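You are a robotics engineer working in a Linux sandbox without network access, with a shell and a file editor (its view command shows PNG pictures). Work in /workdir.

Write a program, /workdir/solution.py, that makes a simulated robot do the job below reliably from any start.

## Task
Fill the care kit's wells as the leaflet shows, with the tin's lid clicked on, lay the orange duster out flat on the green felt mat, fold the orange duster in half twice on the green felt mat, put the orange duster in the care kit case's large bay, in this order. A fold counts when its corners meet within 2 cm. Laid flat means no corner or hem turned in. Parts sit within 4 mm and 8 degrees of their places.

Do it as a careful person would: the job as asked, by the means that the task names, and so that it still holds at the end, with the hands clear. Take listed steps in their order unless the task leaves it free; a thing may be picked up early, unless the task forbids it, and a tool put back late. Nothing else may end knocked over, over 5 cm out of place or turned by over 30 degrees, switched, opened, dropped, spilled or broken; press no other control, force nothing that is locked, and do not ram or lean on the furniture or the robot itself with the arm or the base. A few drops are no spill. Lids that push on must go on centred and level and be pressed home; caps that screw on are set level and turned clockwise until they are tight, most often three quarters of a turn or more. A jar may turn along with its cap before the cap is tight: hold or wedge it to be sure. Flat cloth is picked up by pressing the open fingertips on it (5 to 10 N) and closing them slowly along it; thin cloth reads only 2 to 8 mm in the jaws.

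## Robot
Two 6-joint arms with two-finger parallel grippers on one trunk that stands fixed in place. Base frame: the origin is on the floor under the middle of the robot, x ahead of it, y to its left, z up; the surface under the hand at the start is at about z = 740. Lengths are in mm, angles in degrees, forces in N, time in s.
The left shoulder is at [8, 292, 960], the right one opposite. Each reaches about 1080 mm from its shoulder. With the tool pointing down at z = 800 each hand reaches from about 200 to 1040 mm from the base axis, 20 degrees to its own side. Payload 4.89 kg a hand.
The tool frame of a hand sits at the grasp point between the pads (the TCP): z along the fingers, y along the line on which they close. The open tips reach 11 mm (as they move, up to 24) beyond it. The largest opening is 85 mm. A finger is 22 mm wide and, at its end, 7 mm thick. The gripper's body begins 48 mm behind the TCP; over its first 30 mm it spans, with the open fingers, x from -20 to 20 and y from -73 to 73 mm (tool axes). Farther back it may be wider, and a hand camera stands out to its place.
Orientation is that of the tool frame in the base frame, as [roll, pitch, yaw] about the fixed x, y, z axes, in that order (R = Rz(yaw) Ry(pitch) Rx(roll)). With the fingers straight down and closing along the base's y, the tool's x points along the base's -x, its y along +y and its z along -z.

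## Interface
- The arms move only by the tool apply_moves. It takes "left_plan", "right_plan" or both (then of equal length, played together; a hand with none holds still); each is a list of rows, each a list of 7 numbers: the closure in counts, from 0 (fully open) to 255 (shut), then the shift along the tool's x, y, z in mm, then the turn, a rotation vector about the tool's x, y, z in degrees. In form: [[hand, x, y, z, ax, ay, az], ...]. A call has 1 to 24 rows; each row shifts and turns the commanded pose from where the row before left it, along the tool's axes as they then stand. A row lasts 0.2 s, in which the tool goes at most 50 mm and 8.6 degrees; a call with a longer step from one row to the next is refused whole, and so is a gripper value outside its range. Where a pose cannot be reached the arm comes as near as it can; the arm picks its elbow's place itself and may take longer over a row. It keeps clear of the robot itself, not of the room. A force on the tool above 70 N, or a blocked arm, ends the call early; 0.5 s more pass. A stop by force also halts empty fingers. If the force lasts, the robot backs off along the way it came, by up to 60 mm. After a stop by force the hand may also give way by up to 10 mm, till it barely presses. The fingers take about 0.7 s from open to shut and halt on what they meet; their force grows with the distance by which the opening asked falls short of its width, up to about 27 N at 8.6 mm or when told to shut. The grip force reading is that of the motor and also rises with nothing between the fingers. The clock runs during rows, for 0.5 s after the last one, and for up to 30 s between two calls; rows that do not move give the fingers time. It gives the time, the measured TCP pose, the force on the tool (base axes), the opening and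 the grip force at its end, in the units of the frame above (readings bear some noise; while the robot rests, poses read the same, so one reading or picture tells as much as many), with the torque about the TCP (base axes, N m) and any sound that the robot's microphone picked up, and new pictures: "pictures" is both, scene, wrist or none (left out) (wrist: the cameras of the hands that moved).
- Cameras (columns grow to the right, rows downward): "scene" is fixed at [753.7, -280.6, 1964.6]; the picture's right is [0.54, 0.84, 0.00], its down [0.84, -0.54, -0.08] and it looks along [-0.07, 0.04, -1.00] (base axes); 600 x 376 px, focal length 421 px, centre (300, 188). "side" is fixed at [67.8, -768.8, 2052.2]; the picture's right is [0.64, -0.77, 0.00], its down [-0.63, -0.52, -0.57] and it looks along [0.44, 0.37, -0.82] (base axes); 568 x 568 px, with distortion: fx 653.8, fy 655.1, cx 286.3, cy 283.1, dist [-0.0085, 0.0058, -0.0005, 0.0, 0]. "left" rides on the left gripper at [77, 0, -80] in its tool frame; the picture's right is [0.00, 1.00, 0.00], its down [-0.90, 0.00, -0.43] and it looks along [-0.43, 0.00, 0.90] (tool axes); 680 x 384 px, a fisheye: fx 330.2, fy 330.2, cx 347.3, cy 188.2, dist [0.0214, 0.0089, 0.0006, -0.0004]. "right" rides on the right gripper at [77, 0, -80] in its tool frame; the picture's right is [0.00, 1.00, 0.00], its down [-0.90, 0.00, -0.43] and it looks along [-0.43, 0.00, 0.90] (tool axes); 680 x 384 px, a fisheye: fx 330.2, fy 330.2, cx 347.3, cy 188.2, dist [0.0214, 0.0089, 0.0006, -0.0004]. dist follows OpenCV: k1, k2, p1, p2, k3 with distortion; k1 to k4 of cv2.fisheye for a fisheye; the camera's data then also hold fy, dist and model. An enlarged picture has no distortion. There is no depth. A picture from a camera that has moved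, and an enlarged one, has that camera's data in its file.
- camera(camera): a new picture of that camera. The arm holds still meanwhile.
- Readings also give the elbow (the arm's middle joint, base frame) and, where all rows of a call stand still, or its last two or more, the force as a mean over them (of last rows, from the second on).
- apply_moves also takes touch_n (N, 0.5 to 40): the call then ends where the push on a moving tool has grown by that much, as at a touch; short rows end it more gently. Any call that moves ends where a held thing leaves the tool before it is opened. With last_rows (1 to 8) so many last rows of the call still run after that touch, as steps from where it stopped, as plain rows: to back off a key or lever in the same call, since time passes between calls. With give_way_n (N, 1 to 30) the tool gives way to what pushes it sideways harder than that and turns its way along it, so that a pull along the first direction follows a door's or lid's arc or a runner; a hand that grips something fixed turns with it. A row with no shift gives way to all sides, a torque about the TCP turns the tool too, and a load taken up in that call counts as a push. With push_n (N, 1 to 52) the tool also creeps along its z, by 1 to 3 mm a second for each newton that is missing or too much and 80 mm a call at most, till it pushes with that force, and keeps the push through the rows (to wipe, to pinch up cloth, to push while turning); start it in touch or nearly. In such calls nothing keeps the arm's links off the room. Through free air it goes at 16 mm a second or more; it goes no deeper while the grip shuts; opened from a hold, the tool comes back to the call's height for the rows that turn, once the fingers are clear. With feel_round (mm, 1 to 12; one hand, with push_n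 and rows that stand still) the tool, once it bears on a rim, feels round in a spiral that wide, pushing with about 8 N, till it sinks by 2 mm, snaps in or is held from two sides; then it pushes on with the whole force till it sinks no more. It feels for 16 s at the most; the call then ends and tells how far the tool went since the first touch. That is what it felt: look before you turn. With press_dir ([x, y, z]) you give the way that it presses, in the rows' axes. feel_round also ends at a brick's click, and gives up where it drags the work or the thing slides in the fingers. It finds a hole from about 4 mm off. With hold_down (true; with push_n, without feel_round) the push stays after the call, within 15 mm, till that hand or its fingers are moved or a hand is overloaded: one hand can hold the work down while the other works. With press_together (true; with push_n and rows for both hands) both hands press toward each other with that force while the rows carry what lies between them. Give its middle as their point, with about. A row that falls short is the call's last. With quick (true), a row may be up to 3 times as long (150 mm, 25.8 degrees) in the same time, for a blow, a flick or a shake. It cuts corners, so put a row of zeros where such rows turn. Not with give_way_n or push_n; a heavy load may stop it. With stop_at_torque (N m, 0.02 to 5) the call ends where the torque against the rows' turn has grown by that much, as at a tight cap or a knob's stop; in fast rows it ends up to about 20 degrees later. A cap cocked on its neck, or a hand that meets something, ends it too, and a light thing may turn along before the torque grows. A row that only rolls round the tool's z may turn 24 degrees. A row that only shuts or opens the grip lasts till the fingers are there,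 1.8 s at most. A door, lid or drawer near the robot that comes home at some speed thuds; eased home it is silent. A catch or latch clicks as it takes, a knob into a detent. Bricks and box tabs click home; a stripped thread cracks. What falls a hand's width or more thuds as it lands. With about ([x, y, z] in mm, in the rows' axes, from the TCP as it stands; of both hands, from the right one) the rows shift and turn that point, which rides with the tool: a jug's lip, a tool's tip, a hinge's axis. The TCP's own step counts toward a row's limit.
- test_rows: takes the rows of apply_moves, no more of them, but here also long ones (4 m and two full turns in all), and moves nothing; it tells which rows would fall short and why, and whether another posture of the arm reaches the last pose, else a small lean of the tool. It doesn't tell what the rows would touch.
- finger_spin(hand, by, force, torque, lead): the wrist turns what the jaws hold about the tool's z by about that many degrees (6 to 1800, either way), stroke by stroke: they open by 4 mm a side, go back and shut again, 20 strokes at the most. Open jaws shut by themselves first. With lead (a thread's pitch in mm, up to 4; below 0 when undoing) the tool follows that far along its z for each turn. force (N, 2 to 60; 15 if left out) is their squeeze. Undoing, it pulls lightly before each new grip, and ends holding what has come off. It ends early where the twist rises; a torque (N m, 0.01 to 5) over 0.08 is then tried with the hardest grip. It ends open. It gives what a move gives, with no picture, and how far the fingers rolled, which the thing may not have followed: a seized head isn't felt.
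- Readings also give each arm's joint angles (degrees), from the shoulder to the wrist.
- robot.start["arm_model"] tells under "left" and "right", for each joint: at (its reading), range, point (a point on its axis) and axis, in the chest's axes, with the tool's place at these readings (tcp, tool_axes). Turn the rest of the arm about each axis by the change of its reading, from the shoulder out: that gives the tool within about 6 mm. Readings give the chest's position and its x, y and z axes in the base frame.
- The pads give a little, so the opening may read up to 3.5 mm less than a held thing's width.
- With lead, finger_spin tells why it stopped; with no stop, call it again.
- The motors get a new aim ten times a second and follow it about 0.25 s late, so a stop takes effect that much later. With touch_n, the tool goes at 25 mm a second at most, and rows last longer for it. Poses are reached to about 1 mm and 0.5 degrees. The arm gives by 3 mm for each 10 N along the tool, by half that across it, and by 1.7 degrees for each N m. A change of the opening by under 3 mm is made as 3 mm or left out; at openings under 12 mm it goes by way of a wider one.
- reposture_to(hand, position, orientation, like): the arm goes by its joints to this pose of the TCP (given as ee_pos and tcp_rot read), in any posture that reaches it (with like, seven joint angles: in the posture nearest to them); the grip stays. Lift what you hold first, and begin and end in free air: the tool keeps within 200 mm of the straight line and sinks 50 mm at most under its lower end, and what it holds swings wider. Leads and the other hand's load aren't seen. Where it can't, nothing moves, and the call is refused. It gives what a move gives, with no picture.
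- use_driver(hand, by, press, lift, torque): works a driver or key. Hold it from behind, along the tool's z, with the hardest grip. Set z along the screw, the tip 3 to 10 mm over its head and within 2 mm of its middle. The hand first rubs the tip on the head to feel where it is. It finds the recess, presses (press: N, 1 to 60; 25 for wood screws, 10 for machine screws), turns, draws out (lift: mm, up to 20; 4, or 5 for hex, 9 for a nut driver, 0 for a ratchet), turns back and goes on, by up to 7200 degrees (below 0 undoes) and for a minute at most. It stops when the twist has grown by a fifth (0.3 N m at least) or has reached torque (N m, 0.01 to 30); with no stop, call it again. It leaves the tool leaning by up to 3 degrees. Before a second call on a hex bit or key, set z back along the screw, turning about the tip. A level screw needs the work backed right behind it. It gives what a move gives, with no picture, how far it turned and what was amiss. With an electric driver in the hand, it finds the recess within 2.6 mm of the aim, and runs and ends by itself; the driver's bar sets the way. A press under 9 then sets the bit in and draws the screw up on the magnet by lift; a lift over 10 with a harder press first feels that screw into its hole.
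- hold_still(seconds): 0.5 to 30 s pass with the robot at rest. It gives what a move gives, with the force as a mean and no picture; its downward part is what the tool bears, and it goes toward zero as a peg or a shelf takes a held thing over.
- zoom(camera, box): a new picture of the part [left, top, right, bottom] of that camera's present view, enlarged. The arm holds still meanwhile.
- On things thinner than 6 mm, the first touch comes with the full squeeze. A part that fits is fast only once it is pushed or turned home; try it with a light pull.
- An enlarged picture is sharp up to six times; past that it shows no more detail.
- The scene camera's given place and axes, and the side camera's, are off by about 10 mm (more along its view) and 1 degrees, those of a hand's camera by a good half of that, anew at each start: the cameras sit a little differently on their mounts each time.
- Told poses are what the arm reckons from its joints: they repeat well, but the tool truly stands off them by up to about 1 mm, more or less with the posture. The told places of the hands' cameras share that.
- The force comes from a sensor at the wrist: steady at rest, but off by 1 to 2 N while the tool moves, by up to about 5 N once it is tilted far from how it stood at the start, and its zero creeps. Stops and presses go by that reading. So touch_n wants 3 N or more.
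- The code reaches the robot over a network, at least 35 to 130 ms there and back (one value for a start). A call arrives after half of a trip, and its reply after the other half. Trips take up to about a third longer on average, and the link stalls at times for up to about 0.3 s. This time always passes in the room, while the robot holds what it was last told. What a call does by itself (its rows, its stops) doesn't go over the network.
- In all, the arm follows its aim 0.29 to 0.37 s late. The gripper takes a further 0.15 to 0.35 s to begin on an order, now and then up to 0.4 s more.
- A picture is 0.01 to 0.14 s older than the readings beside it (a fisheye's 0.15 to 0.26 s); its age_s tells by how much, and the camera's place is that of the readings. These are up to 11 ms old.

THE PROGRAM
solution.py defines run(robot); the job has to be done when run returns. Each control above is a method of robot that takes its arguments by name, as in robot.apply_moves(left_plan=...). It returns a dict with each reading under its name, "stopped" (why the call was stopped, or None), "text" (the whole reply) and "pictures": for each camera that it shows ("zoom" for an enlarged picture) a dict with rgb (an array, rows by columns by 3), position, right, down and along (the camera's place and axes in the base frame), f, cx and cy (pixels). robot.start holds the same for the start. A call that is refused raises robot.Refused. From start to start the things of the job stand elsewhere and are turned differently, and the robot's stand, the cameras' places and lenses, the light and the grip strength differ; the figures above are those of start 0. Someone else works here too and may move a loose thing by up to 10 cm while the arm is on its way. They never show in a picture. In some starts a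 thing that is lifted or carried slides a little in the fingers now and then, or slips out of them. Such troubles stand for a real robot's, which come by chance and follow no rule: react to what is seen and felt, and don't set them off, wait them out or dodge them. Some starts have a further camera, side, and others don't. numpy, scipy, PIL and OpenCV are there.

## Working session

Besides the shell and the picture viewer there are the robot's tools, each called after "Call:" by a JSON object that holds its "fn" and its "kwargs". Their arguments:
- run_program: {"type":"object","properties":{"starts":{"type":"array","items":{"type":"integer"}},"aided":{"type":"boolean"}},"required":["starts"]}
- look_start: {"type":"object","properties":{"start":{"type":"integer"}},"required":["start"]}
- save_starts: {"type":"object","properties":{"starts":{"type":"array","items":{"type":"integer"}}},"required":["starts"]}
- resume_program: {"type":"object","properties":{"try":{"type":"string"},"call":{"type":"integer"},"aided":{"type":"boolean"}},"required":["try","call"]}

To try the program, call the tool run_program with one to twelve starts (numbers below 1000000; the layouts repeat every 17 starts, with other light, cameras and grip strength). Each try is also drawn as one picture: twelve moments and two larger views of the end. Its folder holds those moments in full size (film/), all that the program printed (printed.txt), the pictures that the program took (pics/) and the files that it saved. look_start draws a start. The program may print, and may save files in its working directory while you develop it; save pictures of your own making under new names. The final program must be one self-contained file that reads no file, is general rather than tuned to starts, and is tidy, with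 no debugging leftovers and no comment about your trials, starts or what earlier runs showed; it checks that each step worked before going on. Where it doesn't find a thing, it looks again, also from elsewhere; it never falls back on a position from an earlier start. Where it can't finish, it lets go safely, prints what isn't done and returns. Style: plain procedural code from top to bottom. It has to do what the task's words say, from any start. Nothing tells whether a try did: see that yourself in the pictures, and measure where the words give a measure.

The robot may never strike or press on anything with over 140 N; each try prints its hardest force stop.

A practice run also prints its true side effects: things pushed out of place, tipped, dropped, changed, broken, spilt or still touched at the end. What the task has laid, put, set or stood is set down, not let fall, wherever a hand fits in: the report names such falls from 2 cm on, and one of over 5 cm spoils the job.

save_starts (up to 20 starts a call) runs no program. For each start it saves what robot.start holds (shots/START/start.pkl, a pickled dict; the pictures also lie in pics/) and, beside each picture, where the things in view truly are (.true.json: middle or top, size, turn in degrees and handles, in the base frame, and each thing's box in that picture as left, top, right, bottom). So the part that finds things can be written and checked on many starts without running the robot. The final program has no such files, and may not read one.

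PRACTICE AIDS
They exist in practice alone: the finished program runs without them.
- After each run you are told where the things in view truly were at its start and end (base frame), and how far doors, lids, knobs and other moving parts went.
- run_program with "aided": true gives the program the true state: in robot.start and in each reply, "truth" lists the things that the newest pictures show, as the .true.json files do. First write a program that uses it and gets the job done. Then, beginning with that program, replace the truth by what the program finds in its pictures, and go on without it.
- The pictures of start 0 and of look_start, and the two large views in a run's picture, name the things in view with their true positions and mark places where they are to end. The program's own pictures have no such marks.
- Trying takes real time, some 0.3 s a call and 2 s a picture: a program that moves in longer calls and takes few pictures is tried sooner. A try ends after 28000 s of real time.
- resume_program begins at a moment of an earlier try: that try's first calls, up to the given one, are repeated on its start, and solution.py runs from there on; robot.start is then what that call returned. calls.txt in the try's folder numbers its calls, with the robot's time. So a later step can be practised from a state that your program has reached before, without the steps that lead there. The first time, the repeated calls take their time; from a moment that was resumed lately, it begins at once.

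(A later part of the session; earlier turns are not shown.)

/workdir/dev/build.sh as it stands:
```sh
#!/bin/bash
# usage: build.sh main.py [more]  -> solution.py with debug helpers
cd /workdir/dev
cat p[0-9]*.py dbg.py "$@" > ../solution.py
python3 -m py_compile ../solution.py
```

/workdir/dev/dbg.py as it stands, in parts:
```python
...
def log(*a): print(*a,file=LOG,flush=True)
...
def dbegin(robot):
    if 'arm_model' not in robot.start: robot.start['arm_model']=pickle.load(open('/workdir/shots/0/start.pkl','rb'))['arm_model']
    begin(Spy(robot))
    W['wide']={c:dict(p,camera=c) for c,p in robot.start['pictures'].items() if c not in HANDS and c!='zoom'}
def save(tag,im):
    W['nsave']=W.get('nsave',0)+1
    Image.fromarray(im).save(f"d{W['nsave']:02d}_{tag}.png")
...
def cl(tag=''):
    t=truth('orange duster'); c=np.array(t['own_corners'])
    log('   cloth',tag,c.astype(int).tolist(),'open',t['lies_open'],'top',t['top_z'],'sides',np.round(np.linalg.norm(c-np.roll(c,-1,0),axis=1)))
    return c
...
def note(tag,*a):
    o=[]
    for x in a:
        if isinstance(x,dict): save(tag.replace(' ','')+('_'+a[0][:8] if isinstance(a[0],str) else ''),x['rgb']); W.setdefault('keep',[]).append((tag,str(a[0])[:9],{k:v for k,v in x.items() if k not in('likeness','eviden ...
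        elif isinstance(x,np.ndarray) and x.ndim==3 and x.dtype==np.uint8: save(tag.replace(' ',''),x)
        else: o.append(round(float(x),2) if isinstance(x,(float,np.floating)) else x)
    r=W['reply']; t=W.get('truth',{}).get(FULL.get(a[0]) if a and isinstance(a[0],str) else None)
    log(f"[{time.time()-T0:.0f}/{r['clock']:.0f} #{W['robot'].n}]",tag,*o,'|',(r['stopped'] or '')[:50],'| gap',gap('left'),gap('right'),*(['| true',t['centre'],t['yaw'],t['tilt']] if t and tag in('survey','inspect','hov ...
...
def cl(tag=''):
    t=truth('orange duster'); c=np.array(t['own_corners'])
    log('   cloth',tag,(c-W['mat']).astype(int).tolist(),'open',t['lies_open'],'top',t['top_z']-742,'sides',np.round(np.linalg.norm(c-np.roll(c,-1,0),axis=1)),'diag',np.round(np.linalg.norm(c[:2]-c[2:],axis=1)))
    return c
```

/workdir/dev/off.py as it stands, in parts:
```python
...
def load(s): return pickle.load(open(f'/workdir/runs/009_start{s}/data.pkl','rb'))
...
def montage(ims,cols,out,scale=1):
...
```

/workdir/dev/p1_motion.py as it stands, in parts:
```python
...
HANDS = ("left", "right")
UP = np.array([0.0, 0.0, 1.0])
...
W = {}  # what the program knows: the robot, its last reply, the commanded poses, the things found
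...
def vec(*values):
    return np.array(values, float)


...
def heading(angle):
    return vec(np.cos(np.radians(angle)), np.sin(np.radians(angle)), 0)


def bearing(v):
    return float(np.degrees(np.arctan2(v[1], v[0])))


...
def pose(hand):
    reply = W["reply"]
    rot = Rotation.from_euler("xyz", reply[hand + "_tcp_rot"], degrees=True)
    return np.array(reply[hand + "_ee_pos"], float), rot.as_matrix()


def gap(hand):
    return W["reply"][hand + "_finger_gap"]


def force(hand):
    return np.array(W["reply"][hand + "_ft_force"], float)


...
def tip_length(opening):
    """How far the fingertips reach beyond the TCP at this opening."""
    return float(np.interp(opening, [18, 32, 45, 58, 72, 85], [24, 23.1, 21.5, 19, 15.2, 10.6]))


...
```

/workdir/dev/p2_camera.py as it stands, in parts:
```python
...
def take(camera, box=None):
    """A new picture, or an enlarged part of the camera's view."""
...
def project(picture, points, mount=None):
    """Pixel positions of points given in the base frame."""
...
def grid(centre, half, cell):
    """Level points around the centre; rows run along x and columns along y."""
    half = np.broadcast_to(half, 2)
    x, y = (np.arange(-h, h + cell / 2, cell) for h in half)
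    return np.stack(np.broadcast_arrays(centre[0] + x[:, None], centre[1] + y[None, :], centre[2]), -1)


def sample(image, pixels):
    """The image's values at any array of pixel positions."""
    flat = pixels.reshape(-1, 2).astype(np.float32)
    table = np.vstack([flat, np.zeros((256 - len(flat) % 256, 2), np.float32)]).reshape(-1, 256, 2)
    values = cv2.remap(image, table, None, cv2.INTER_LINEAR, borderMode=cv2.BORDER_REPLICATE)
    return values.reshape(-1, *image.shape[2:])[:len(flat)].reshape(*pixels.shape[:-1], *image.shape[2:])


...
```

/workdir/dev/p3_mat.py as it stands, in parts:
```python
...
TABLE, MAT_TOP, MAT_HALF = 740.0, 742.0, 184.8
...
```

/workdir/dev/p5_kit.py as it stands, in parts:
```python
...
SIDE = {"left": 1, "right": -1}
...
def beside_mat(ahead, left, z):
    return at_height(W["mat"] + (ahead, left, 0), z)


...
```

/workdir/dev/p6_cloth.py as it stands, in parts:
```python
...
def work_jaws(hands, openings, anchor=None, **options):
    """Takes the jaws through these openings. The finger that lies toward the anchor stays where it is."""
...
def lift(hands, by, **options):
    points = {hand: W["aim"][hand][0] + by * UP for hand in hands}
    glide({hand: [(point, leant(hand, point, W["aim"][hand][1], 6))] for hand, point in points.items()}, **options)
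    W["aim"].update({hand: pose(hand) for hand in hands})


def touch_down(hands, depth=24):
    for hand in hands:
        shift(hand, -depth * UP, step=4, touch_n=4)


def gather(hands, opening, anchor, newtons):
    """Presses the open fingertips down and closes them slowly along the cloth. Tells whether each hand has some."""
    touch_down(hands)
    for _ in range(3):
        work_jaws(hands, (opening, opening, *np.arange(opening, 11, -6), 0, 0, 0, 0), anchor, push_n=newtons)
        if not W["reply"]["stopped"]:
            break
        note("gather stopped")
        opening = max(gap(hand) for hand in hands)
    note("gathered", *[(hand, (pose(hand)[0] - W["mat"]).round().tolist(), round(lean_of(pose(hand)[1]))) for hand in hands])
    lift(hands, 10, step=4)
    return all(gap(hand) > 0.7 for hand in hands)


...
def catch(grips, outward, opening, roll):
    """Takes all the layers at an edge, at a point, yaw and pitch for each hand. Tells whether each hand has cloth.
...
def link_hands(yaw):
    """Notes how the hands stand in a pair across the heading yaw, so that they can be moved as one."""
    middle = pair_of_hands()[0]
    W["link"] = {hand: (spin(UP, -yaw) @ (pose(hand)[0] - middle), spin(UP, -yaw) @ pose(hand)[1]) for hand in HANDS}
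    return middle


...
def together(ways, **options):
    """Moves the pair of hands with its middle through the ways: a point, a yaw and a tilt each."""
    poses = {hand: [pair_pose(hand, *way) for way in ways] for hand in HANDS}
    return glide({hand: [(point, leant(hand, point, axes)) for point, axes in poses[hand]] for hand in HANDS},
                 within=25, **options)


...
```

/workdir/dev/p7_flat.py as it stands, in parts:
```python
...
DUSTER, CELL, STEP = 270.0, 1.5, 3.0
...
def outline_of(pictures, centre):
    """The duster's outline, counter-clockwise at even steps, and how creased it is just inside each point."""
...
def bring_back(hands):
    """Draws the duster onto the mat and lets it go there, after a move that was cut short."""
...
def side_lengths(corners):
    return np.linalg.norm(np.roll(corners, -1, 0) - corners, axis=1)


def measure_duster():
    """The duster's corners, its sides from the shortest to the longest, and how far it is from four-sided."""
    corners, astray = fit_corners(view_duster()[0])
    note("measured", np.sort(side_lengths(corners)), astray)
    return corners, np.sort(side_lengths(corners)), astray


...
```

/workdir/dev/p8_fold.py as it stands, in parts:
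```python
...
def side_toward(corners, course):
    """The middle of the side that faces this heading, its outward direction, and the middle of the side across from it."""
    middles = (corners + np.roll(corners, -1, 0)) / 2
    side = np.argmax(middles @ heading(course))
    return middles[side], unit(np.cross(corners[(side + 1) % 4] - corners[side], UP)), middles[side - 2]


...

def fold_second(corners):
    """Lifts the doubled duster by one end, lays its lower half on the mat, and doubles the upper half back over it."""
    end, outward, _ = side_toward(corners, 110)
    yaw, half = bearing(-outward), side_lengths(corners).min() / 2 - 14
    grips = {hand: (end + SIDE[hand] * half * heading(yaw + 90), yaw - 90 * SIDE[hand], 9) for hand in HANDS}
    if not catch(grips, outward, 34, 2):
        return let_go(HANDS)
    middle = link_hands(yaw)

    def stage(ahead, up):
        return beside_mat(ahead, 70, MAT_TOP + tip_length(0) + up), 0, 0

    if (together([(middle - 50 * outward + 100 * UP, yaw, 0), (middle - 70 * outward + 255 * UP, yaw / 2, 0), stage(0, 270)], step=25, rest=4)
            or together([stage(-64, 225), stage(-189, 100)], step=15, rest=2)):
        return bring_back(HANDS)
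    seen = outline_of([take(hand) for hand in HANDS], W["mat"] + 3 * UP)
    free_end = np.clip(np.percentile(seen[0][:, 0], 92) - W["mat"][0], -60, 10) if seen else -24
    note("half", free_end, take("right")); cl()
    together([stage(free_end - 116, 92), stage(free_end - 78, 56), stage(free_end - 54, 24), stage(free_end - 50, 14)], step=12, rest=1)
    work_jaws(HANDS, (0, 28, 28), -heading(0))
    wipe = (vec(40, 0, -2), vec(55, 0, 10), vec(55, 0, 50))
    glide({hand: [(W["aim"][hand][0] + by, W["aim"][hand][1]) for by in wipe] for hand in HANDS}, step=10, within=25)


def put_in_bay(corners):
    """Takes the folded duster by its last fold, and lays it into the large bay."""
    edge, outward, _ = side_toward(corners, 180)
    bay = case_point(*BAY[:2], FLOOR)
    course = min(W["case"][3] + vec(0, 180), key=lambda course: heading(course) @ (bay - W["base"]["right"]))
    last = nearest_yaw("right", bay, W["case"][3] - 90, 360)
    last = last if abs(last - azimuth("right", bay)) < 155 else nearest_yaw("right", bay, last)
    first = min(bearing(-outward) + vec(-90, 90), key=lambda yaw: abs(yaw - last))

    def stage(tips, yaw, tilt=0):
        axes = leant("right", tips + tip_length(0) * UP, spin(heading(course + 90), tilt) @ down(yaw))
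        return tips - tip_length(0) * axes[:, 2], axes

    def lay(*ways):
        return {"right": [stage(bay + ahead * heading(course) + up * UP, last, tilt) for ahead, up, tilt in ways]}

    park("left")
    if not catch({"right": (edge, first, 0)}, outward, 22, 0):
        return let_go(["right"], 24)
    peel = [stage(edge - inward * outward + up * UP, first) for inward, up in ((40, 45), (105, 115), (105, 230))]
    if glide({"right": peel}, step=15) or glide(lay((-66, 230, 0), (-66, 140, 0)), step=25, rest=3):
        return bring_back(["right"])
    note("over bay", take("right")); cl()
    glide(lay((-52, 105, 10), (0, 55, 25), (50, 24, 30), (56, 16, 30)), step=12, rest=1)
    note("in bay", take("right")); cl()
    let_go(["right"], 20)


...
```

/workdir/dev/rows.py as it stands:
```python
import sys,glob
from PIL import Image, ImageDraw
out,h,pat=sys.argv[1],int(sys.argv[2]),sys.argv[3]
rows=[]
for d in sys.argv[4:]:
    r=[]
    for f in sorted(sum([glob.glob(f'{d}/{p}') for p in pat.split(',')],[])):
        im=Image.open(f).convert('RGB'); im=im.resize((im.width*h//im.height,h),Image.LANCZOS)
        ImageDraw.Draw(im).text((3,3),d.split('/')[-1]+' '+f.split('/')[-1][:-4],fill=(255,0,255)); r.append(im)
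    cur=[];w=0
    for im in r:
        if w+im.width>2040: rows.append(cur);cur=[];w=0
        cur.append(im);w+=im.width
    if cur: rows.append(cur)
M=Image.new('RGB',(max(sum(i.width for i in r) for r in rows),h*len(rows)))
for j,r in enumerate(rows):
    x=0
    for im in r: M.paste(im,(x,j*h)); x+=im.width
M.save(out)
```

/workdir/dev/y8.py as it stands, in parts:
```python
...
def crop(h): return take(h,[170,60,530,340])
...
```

View /workdir/pics/a.png

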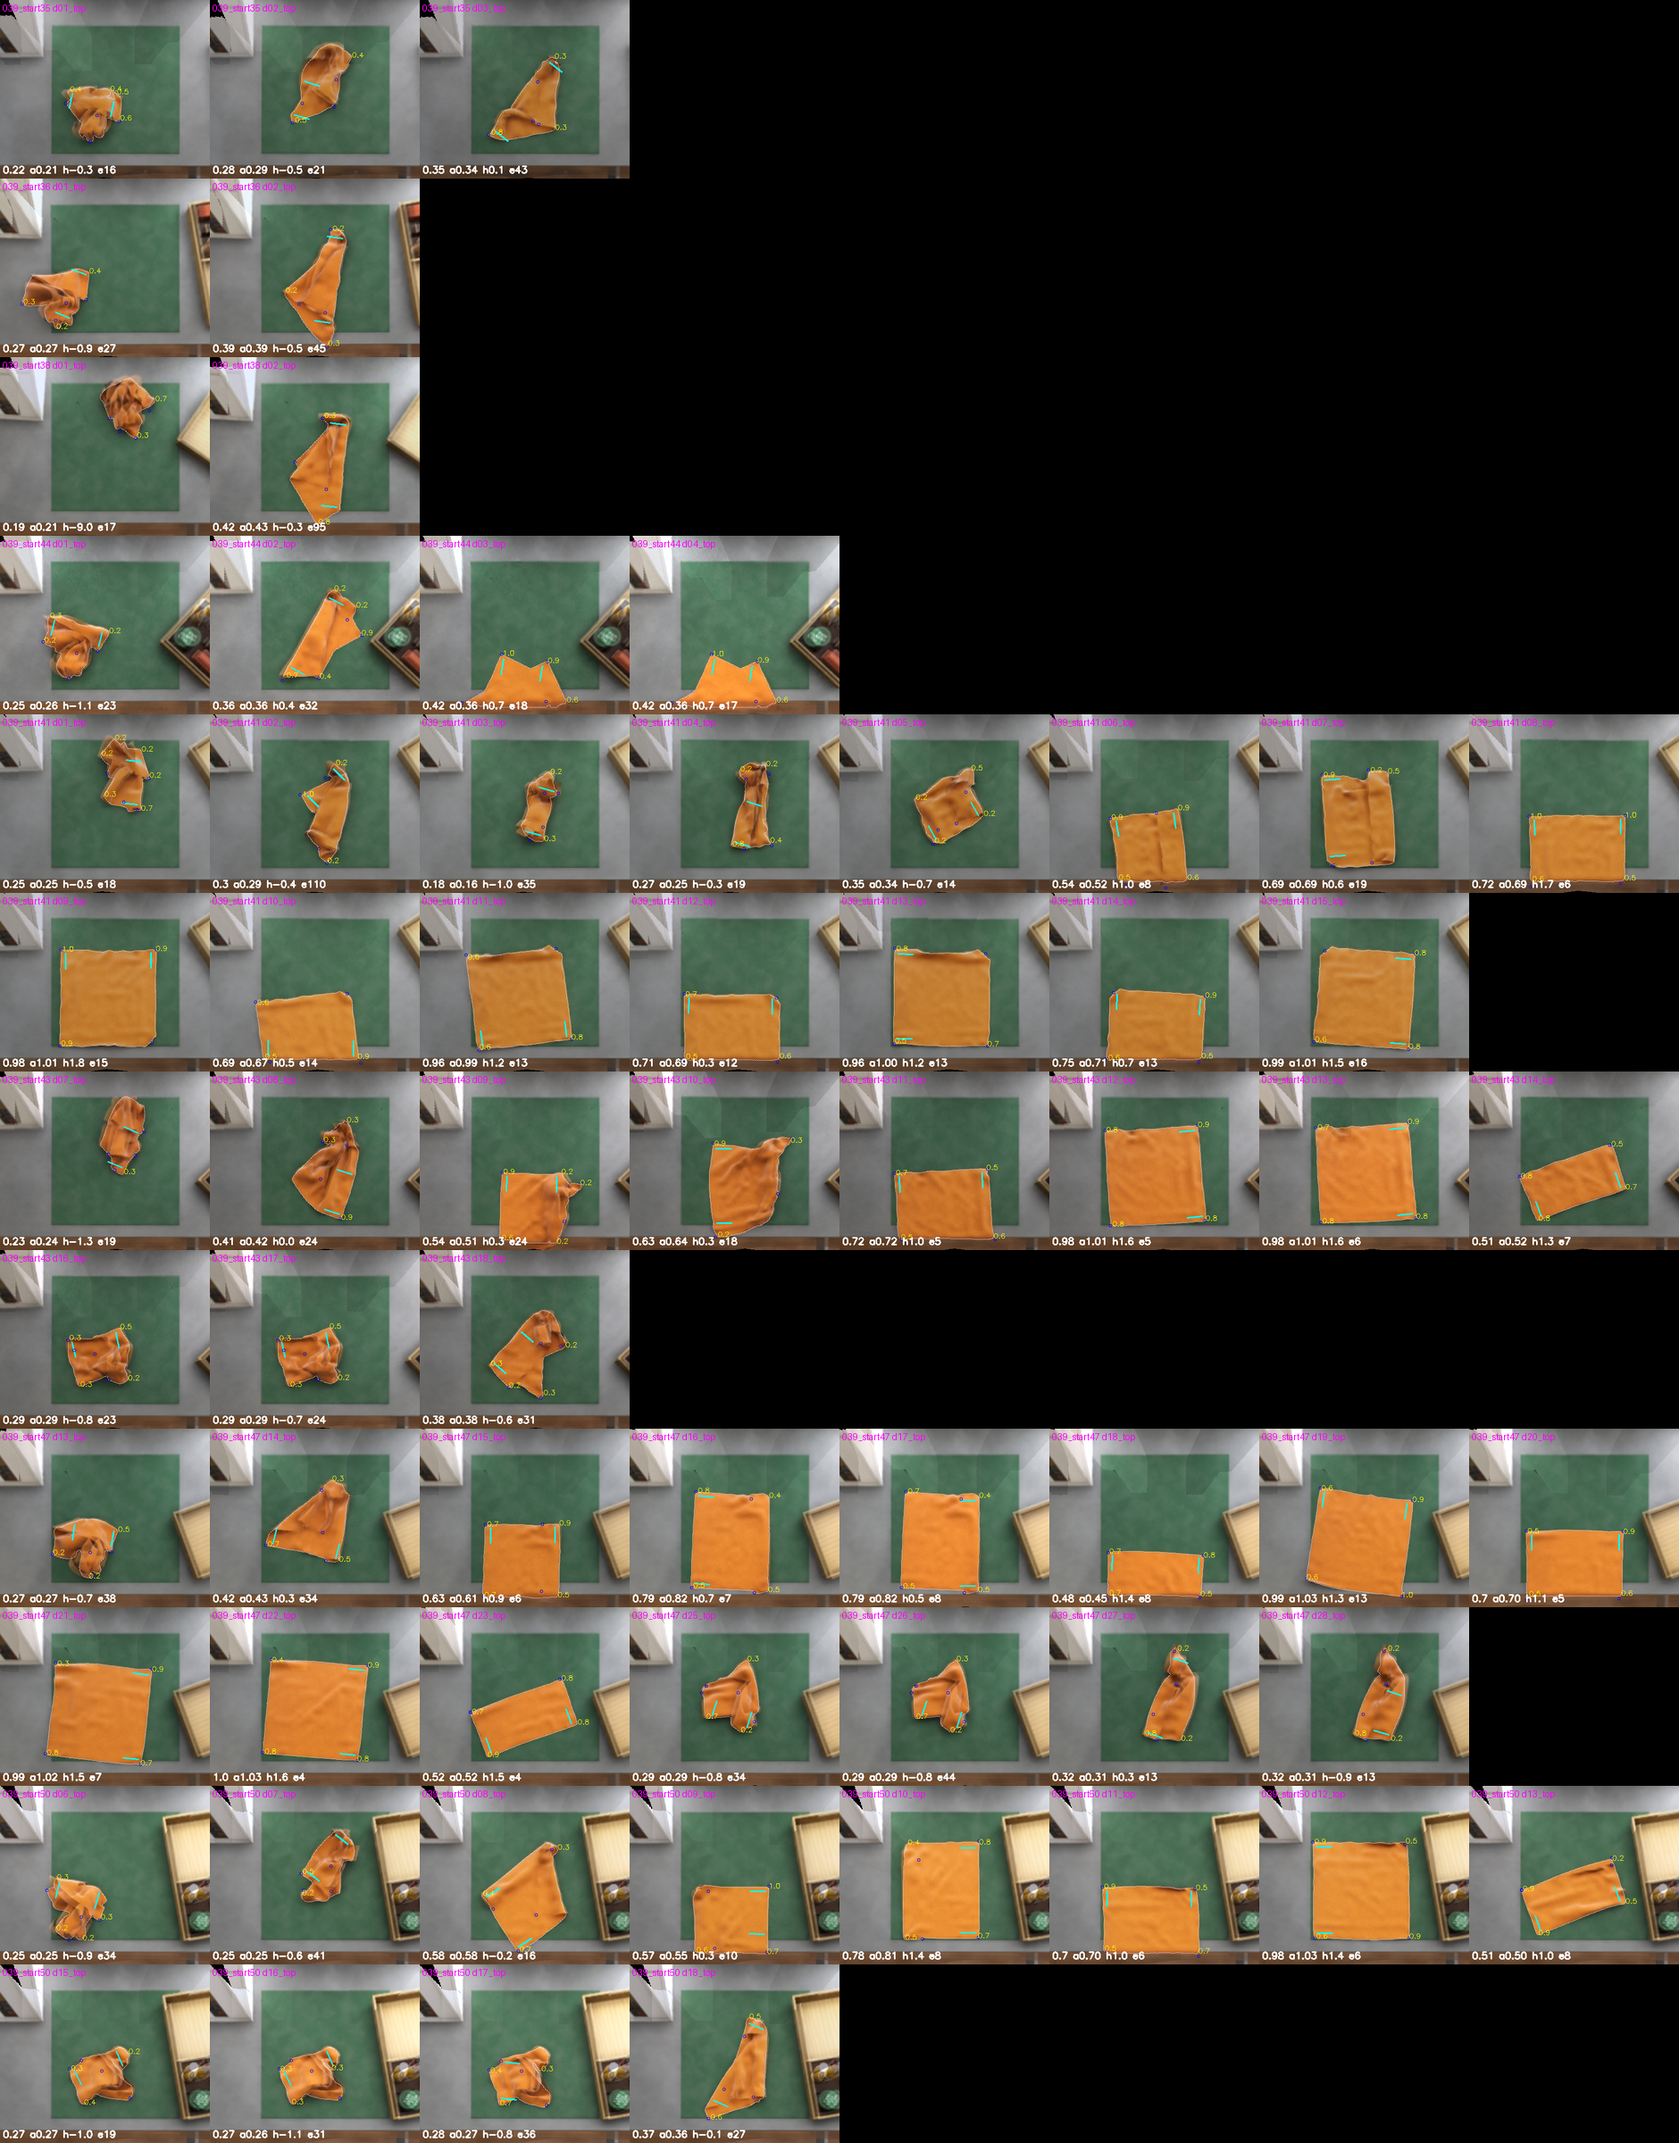

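```bash
cd /workdir; for s in 43 47 50; do echo == $s; grep -B4 -A5 " half " runs/039_start$s/log.txt | sed -E 's/\|  \| gap/g/' | cut -c1-190; done; python3 dev/rows.py pics/a.png 380 'd*half.png' runs/039_start{43,47,50} runs/031_start2; python3 - <<'EOF'
from PIL import Image
im=Image.open('/workdir/pics/a.png'); w,h=im.size
M=Image.new('RGB',(2*w,h//2))
for k in range(4): M.paste(im.crop((0,380*k,w,380*k+380)),(k%2*w,k//2*380))
M.save('/workdir/pics/a.png')
EOF
```

```text
== 43
[2884/949 #464] gathered ('left', [-42.0, 148.0, 25.0], 0) ('right', [-30.0, -94.0, 25.0], 0) g 1.9 1.9
   cloth  [[-45, 185, 4], [45, -72, 4], [45, -78, 1], [-44, 181, 1]] open 0.51 top 11.0 sides [274.   7. 275.   5.] diag [279. 269.]
[2970/968 #473] measured [136.1 136.7 270.4 282.8] 7.23 g 85.2 84.8
[3006/981 #477] gathered ('left', [-42.0, 161.0, 26.0], 9) ('right', [-149.0, 118.0, 26.0], 9) g 1.9 1.9
[3081/993 #483] half 10.0 g 1.9 1.9
   cloth  [[-189, 134, 106], [-34, 119, 0], [-43, 57, 1], [-153, 22, 1]] open 0.39 top 112.0 sides [188.  63. 115. 158.] diag [196. 154.]
[3133/1009 #489] case 1.0 [-0.7 -1.   0.  -0.1] g 27.1 27.1
   cloth  [[-3, 135, 17], [-31, 118, 1], [-42, 57, 1], [-115, 18, 1]] open 0.29 top 52.0 sides [ 36.  62.  83. 163.] diag [ 89. 131.]
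[3143/1014 #493] measured [122.5 138.6 147.  189.3] 23.26 g 84.8 85.2
   cloth  [[-3, 135, 17], [-31, 118, 1], [-42, 57, 1], [-115, 18, 1]] open 0.29 top 52.0 sides [ 36.  62.  83. 163.] diag [ 89. 131.]
== 47
[3174/1018 #500] gathered ('left', [-28.0, 152.0, 25.0], 1) ('right', [-47.0, -94.0, 25.0], 0) g 2.1 2.1
   cloth  [[-45, 186, 1], [49, -70, 1], [50, -77, 1], [-44, 183, 2]] open 0.52 top 9.0 sides [274.   7. 278.   3.] diag [281. 271.]
[3267/1038 #509] measured [136.7 137.1 275.1 280.9] 4.33 g 85.1 85.1
[3305/1051 #513] gathered ('left', [-44.0, 158.0, 26.0], 9) ('right', [-151.0, 117.0, 26.0], 9) g 3.2 1.5
[3371/1063 #519] half 10.0 g 1.5 1.5
   cloth  [[-216, 35, 3], [-34, 25, 4], [-17, 140, 1], [-187, 126, 100]] open 0.42 top 109.0 sides [182. 116. 197. 136.] diag [225. 207.]
[3428/1078 #525] case 0.65 [-0.4 -0.4  0.   0.2] g 27.6 27.6
   cloth  [[-71, -26, 7], [10, 19, 1], [10, 124, 1], [30, 111, 10]] open 0.29 top 41.0 sides [ 94. 105.  25. 172.] diag [172.  95.]
[3439/1083 #529] measured [ 65.2 168.2 172.1 220. ] 33.93 g 85.1 85.1
   cloth  [[-71, -26, 7], [10, 19, 1], [10, 124, 1], [30, 111, 10]] open 0.29 top 41.0 sides [ 94. 105.  25. 172.] diag [172.  95.]
== 50
[2750/896 #402] gathered ('left', [-43.0, 161.0, 25.0], 0) ('right', [-47.0, -84.0, 25.0], 0) g 2.0 2.0
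   cloth  [[48, -78, 1], [27, -77, 15], [-43, 179, 4], [-42, 179, 3]] open 0.51 top 19.0 sides [ 25. 267.   1. 274.] diag [274. 267.]
[2837/916 #411] measured [131.7 137.4 272.2 276. ] 7.69 g 85.1 85.1
[2877/929 #415] gathered ('left', [-46.0, 153.0, 26.0], 9) ('right', [-150.0, 115.0, 26.0], 9) g 1.7 2.3
[2945/941 #421] half -2.94 g 1.7 2.0
   cloth  [[-50, 38, 1], [-20, 96, 14], [-189, 129, 113], [-180, 3, 13]] open 0.32 top 118.0 sides [ 67. 199. 161. 135.] diag [200. 185.]
[3002/956 #427] case 0.83 [0.9 0.2 0.  0.1] g 27.7 27.1
   cloth  [[-50, 39, 1], [-19, 97, 14], [-44, 132, 1], [-127, -41, 12]] open 0.27 top 40.0 sides [ 67.  45. 193. 112.] diag [ 93. 176.]
[3012/961 #431] measured [ 91.4 152.  155.7 173.4] 19.23 g 85.1 85.1
   cloth  [[-50, 39, 1], [-19, 97, 14], [-44, 132, 1], [-127, -41, 12]] open 0.27 top 40.0 sides [ 67.  45. 193. 112.] diag [ 93. 176.]
```

View /workdir/pics/a.png

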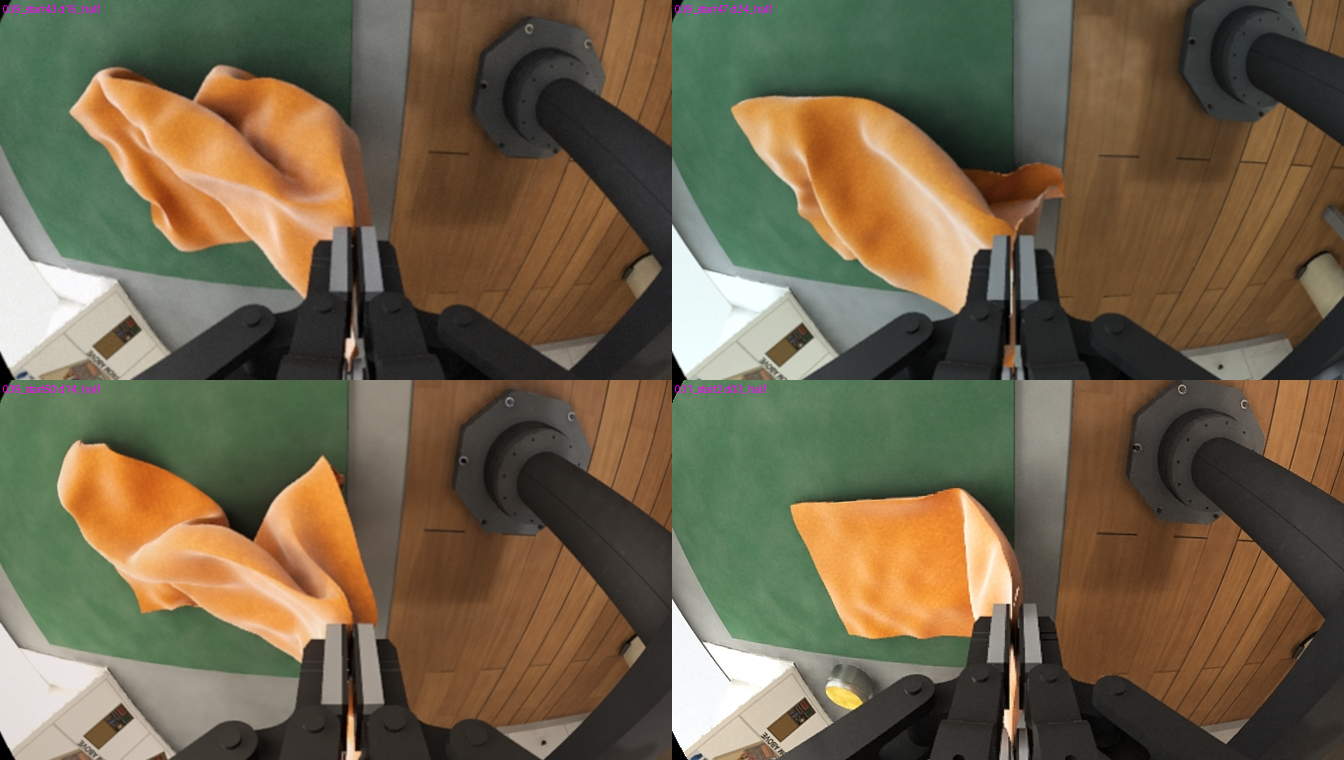

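```bash
cd /workdir; grep "^   cloth" runs/039_start41/log.txt | tail -8 | cut -c1-170; python3 - <<'EOF'
import pickle,numpy as np,cv2,sys
sys.argv=['x']
exec(open('/workdir/dev/off.py').read())
V=pickle.load(open('/workdir/runs/039_start41/views.pkl','rb'))
ims=[]
for k in (8,10,12,14):
    v=V[k]; W.update(v['W'])
    for c in v['truth']['own_corners']:
        cells=grid(vec(*c[:2],744),45,0.4)
        row=[]
        p=min(v['pictures'],key=lambda p:np.linalg.norm(p['position']-c))
        ims.append(sample(p['rgb'],project(p,cells))[::-1,::-1].copy())
montage(ims,8,'a.png')
EOF
```

```text
   cloth  [[-34, -116, 3], [-36, 158, 5], [-238, 154, -87], [-228, -103, -77]] open 0.72 top 9.0 sides [275. 222. 258. 210.] diag [351. 335.]
   cloth  [[93, -116, 3], [92, 155, 6], [-183, 159, 3], [-173, -105, 7]] open 0.98 top 12.0 sides [272. 276. 265. 267.] diag [391. 373.]
   cloth  [[-231, -101, -76], [-228, 159, -107], [-57, 199, -1], [-33, -63, 9]] open 0.69 top 11.0 sides [263. 205. 264. 219.] diag [356. 318.]
   cloth  [[-163, -104, 3], [-194, 160, 2], [77, 198, -1], [95, -59, 1]] open 0.96 top 14.0 sides [267. 275. 259. 263.] diag [387. 364.]
   cloth  [[-227, -93, -88], [-227, 171, -83], [-33, 174, 1], [-45, -90, 9]] open 0.71 top 10.0 sides [265. 211. 265. 206.] diag [343. 332.]
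   cloth  [[-182, -94, 4], [-177, 174, 5], [97, 172, 1], [80, -88, 2]] open 0.96 top 15.0 sides [269. 275. 262. 263.] diag [387. 368.]
   cloth  [[-40, -117, 4], [-228, -97, -91], [-220, 170, -70], [-29, 146, 9]] open 0.75 top 9.0 sides [212. 269. 208. 264.] diag [348. 330.]
   cloth  [[81, -116, 3], [-192, -97, 1], [-171, 174, 1], [89, 142, 1]] open 0.99 top 7.0 sides [275. 273. 263. 259.] diag [386. 370.]
```

View /workdir/pics/a.png

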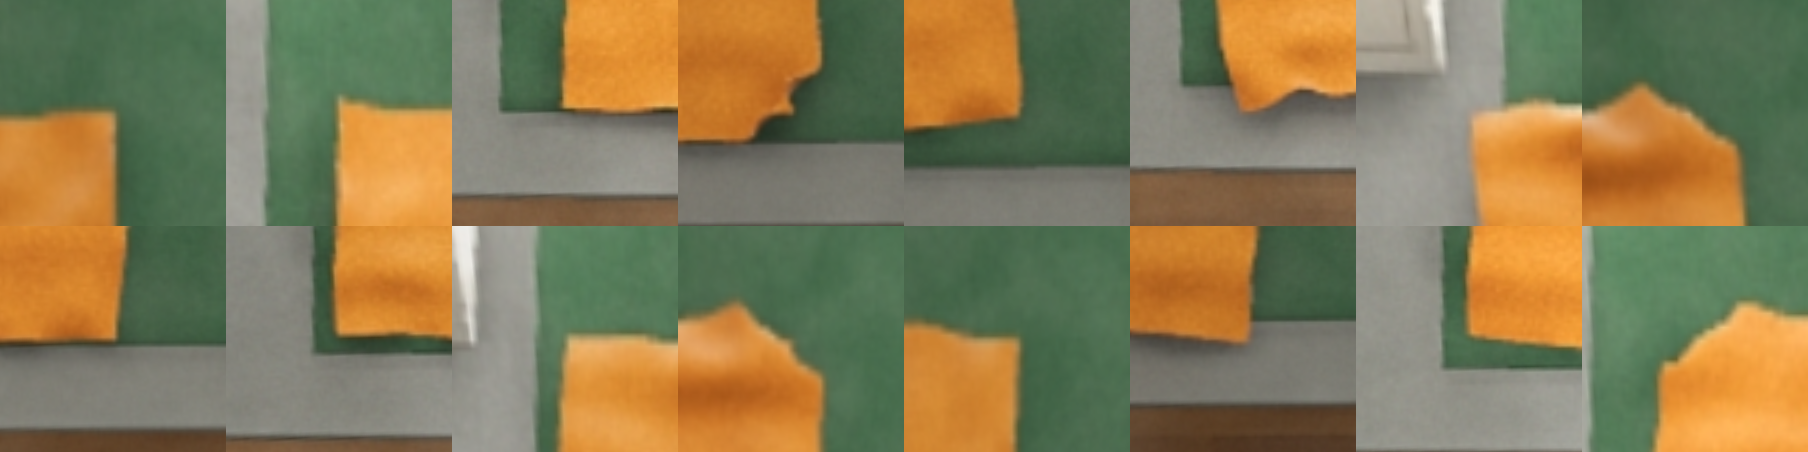

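```bash
cd /workdir/dev; sed -n '100,108p' ../runs/031_start2/calls.txt | cut -c1-100; python3 - <<'EOF'
s=open('p8_fold.py').read()
a=s.index('def fold_second'); b=s.index('def put_in_bay')
s=s[:a]+'''def lift_end(corners, opening, roll):
    """Takes the doubled duster by its left end. Tells whether the hand at the open corner has both layers."""
    end, outward, _ = side_toward(corners, 110)
    yaw, half = bearing(-outward), side_lengths(corners).min() / 2 - 17
    grips = {hand: (end + SIDE[hand] * half * heading(yaw + 90), yaw - 90 * SIDE[hand], 9) for hand in HANDS}
    if catch(grips, outward, opening, roll):
        middle = link_hands(yaw)
        note("caught", take("left")); cl()
        together([(middle - 35 * outward + 70 * UP, yaw, 0)], step=15, rest=1)
        note("peeled", take("left")); cl()
        if gap("left") > 2.5:
            return middle, outward
        together([(middle - 3 * UP, yaw, 0)], step=15)
    work_jaws(HANDS, np.linspace(0, opening, 6), -outward)
    lift(HANDS, 60, step=20)
    return None


def fold_second(middle, outward, held):
    """Lays the lower half of the lifted duster on the mat, and doubles the upper half back over it."""
    yaw, hanging = bearing(-outward), DUSTER - held

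    def stage(ahead, up):
        return beside_mat(ahead, 50, MAT_TOP + tip_length(0) + up), 0, 0

    if (together([(middle - 70 * outward + (hanging + 10) * UP, yaw / 2, 0), stage(-175, hanging + 26)], step=25, rest=4)
            or together([stage(-111, hanging - 19), stage(14, hanging - 144)], step=15, rest=2)):
        return bring_back(HANDS)
    seen = outline_of([take(hand) for hand in HANDS], W["mat"] + 3 * UP)
    end = np.clip(np.percentile(seen[0][:, 0], 8) - W["mat"][0], -185, -120) if seen else -152
    note("half", end, take("right")); cl()
    radius = DUSTER / 2 - held
    together([stage(end + 135 - ahead * radius, up * radius + 8) for ahead, up in ((0.25, 0.72), (0.62, 0.4), (0.92, 0.04))], step=12, rest=1)
    note("laid", take("right")); cl()
    work_jaws(HANDS, np.linspace(0, held + 6, 6), heading(0))
    note("opened", take("right")); cl()
    lift(HANDS, 60, step=20)


'''+s[b:]
s=s.replace("edge, outward, _ = side_toward(corners, 180)","edge, outward, _ = side_toward(corners, 0)")
s=s.replace("min(bearing(-outward) + vec(-90, 90)","min(bearing(outward) + vec(-90, 90)")
open('p8_fold.py','w').write(s)
EOF
cat > z4.py <<'EOF'
ROUNDS=9; TRIES=1; FROM='020_start2'
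import os
def variant():
    for k in range(100):
        try:
            os.mkdir(f'/workdir/dev/var/{k}'); return k
        except FileExistsError: pass
VARIANTS=[(60,2.3)]
def run(robot):
    dbegin(robot); log('wall',time.strftime('%X'))
    try:
        W.update(pickle.load(open(f'/workdir/runs/{FROM}/views.pkl','rb'))[-1]['W']); W['missed']=[]; W['mat place']=vec(*W['mat'],0)
        opening,roll=VARIANTS[variant()]; log(opening,roll)
        got=lift_end(measure_duster()[0],opening,roll)
        if got: fold_second(*got,opening-6)
        corners=measure_duster()[0]
    except Exception:
        import traceback; log(traceback.format_exc())
    log('wall',time.strftime('%X'))
EOF
python3 - <<'EOF'
s=open('/workdir/dev/p6_cloth.py').read()
s=s.replace('''    touch_down(hands)
    for _ in range(3):''','''    touch_down(hands)
    note("down", *[(W["reply"][hand + "_torque"], force(hand), pose(hand)[0][2].round(1)) for hand in hands])
    for _ in range(3):''')
open('/workdir/dev/p6_cloth.py','w').write(s)
EOF
rm -rf var; mkdir var; ./build.sh z4.py
```

```text
100 196.1 s apply_moves
101 197.8 s apply_moves
102 200.5 s apply_moves
103 200.5 s camera
104 200.6 s camera
105 206.2 s apply_moves
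106 207.9 s apply_moves
107 209.6 s apply_moves
108 212.3 s apply_moves
```

Call:
{"fn": "resume_program", "kwargs": {"try": "031_start2", "call": 104, "aided": true}}

```text
start 2: the program ran to its end; ended at 240 s after 26 calls; force stops 0; side effects: none; picture: runs/040_start2/film.png
truly, at the start (base frame, mm): care kit case middle [733.0, -458.0, 753.0], turned 100.0 degrees; beeswax tin middle [724.0, 96.0, 755.0], turned -99.0 degrees; buffing brush middle [666.0, 419.0, 755.0], turned -101.0 degrees; leather oil bottle middle [575.0, 79.0, 778.0], turned 21.0 degrees; leather dye bottle middle [731.0, 216.0, 774.0], turned 112.0 degrees; wool dauber middle [668.0, 167.0, 766.0], turned -107.0 degrees; edge slicker middle [546.0, 371.0, 754.0], turned 119.0 degrees; suede eraser middle [636.0, 263.0, 757.0], turned 163.0 degrees; beeswax tin lid middle [580.0, 184.0, 744.0], turned -143.0 degrees; orange duster middle [633.0, 24.0, 759.0], its own corners [[569.0, 42.0, 743.0], [619.0, 11.0, 744.0], [628.0, -45.0, 748.0], [617.0, 138.0, 741.0]], 27% lying open; green felt mat top [720.0, -130.0, 742.0], turned -90.0 degrees; care kit case's large bay top [656.0, -471.0, 746.0], turned 100.0 degrees
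truly, at the end (base frame, mm): care kit case middle [733.0, -458.0, 753.0], turned 100.0 degrees; beeswax tin middle [724.0, 96.0, 755.0], turned -99.0 degrees; buffing brush middle [666.0, 419.0, 755.0], turned -101.0 degrees; leather oil bottle middle [575.0, 79.0, 778.0], turned 21.0 degrees; leather dye bottle middle [731.0, 216.0, 774.0], turned 112.0 degrees; wool dauber middle [668.0, 167.0, 766.0], turned -107.0 degrees; edge slicker middle [546.0, 371.0, 754.0], turned 119.0 degrees; suede eraser middle [636.0, 263.0, 757.0], turned 163.0 degrees; beeswax tin lid middle [580.0, 184.0, 744.0], turned -143.0 degrees; orange duster middle [643.0, -69.0, 747.0], its own corners [[614.0, -19.0, 747.0], [598.0, -19.0, 749.0], [585.0, 8.0, 743.0], [564.0, -7.0, 743.0]], 28% lying open; green felt mat top [720.0, -130.0, 742.0], turned -90.0 degrees; care kit case's large bay top [656.0, -471.0, 746.0], turned 100.0 degrees
```

```bash
cd /workdir; dev/last 'd0[2-9]*.png' 300
```

```text
wall 01:55:25
60 2.3
   cloth  [[-44, 182, 1], [-44, 183, 2], [46, -73, 7], [49, -73, 1]] open 0.51 top 9.0 sides [  1. 273.   7. 273.] diag [272. 274.]
[745/203 #4] measured [133.  135.  273.7 275.1] 3.73 |  | gap 85.1 85.1
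[770/212 #7] down ([-0.06, 0.06, 0.0], array([0.4, 0.6, 0.6]), np.float64(762.8)) ([0.08, -0.06, 0.01], array([-0.3, -0.8,  0.5]), np.float64(764.2)) | stopped in row 6 (right hand): the force on the 
[798/216 #8] gathered ('left', [-40.0, 130.0, 27.0], 10) ('right', [-140.0, 97.0, 27.0], 9) |  | gap 6.5 7.2
[809/217 #10] caught |  | gap 6.5 3.2
   cloth  [[-33, 132, 6], [-30, 134, 13], [48, -65, 7], [51, -67, 1]] open 0.42 top 26.0 sides [  8. 215.   7. 217.] diag [214. 218.]
[830/219 #12] peeled |  | gap 6.5 3.2
   cloth  [[-21, 99, 77], [-19, 101, 83], [48, -65, 7], [51, -67, 1]] open 0.35 top 97.0 sides [  7. 196.   7. 197.] diag [192. 201.]
[904/228 #17] half -156.01 |  | gap 6.1 3.2
   cloth  [[13, 109, 71], [12, 112, 78], [-135, 137, 1], [-156, 121, 1]] open 0.33 top 91.0 sides [  8. 169.  26. 184.] diag [167. 186.]
[934/232 #19] laid |  | gap 6.1 3.2
   cloth  [[-94, 109, 10], [-95, 112, 16], [-135, 137, 1], [-156, 121, 1]] open 0.27 top 30.0 sides [ 7. 49. 26. 64.] diag [50. 63.]
[948/234 #21] opened |  | gap 60.0 59.7
   cloth  [[-106, 110, 5], [-122, 110, 7], [-136, 137, 1], [-156, 122, 1]] open 0.28 top 27.0 sides [16. 31. 25. 52.] diag [41. 37.]
   cloth  [[-106, 110, 5], [-122, 110, 7], [-135, 137, 1], [-156, 122, 1]] open 0.28 top 26.0 sides [16. 31. 26. 52.] diag [40. 37.]
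[966/240 #26] measured [135.4 140.7 146.2 152. ] 16.37 |  | gap 85.1 85.1
wall 01:59:13
```

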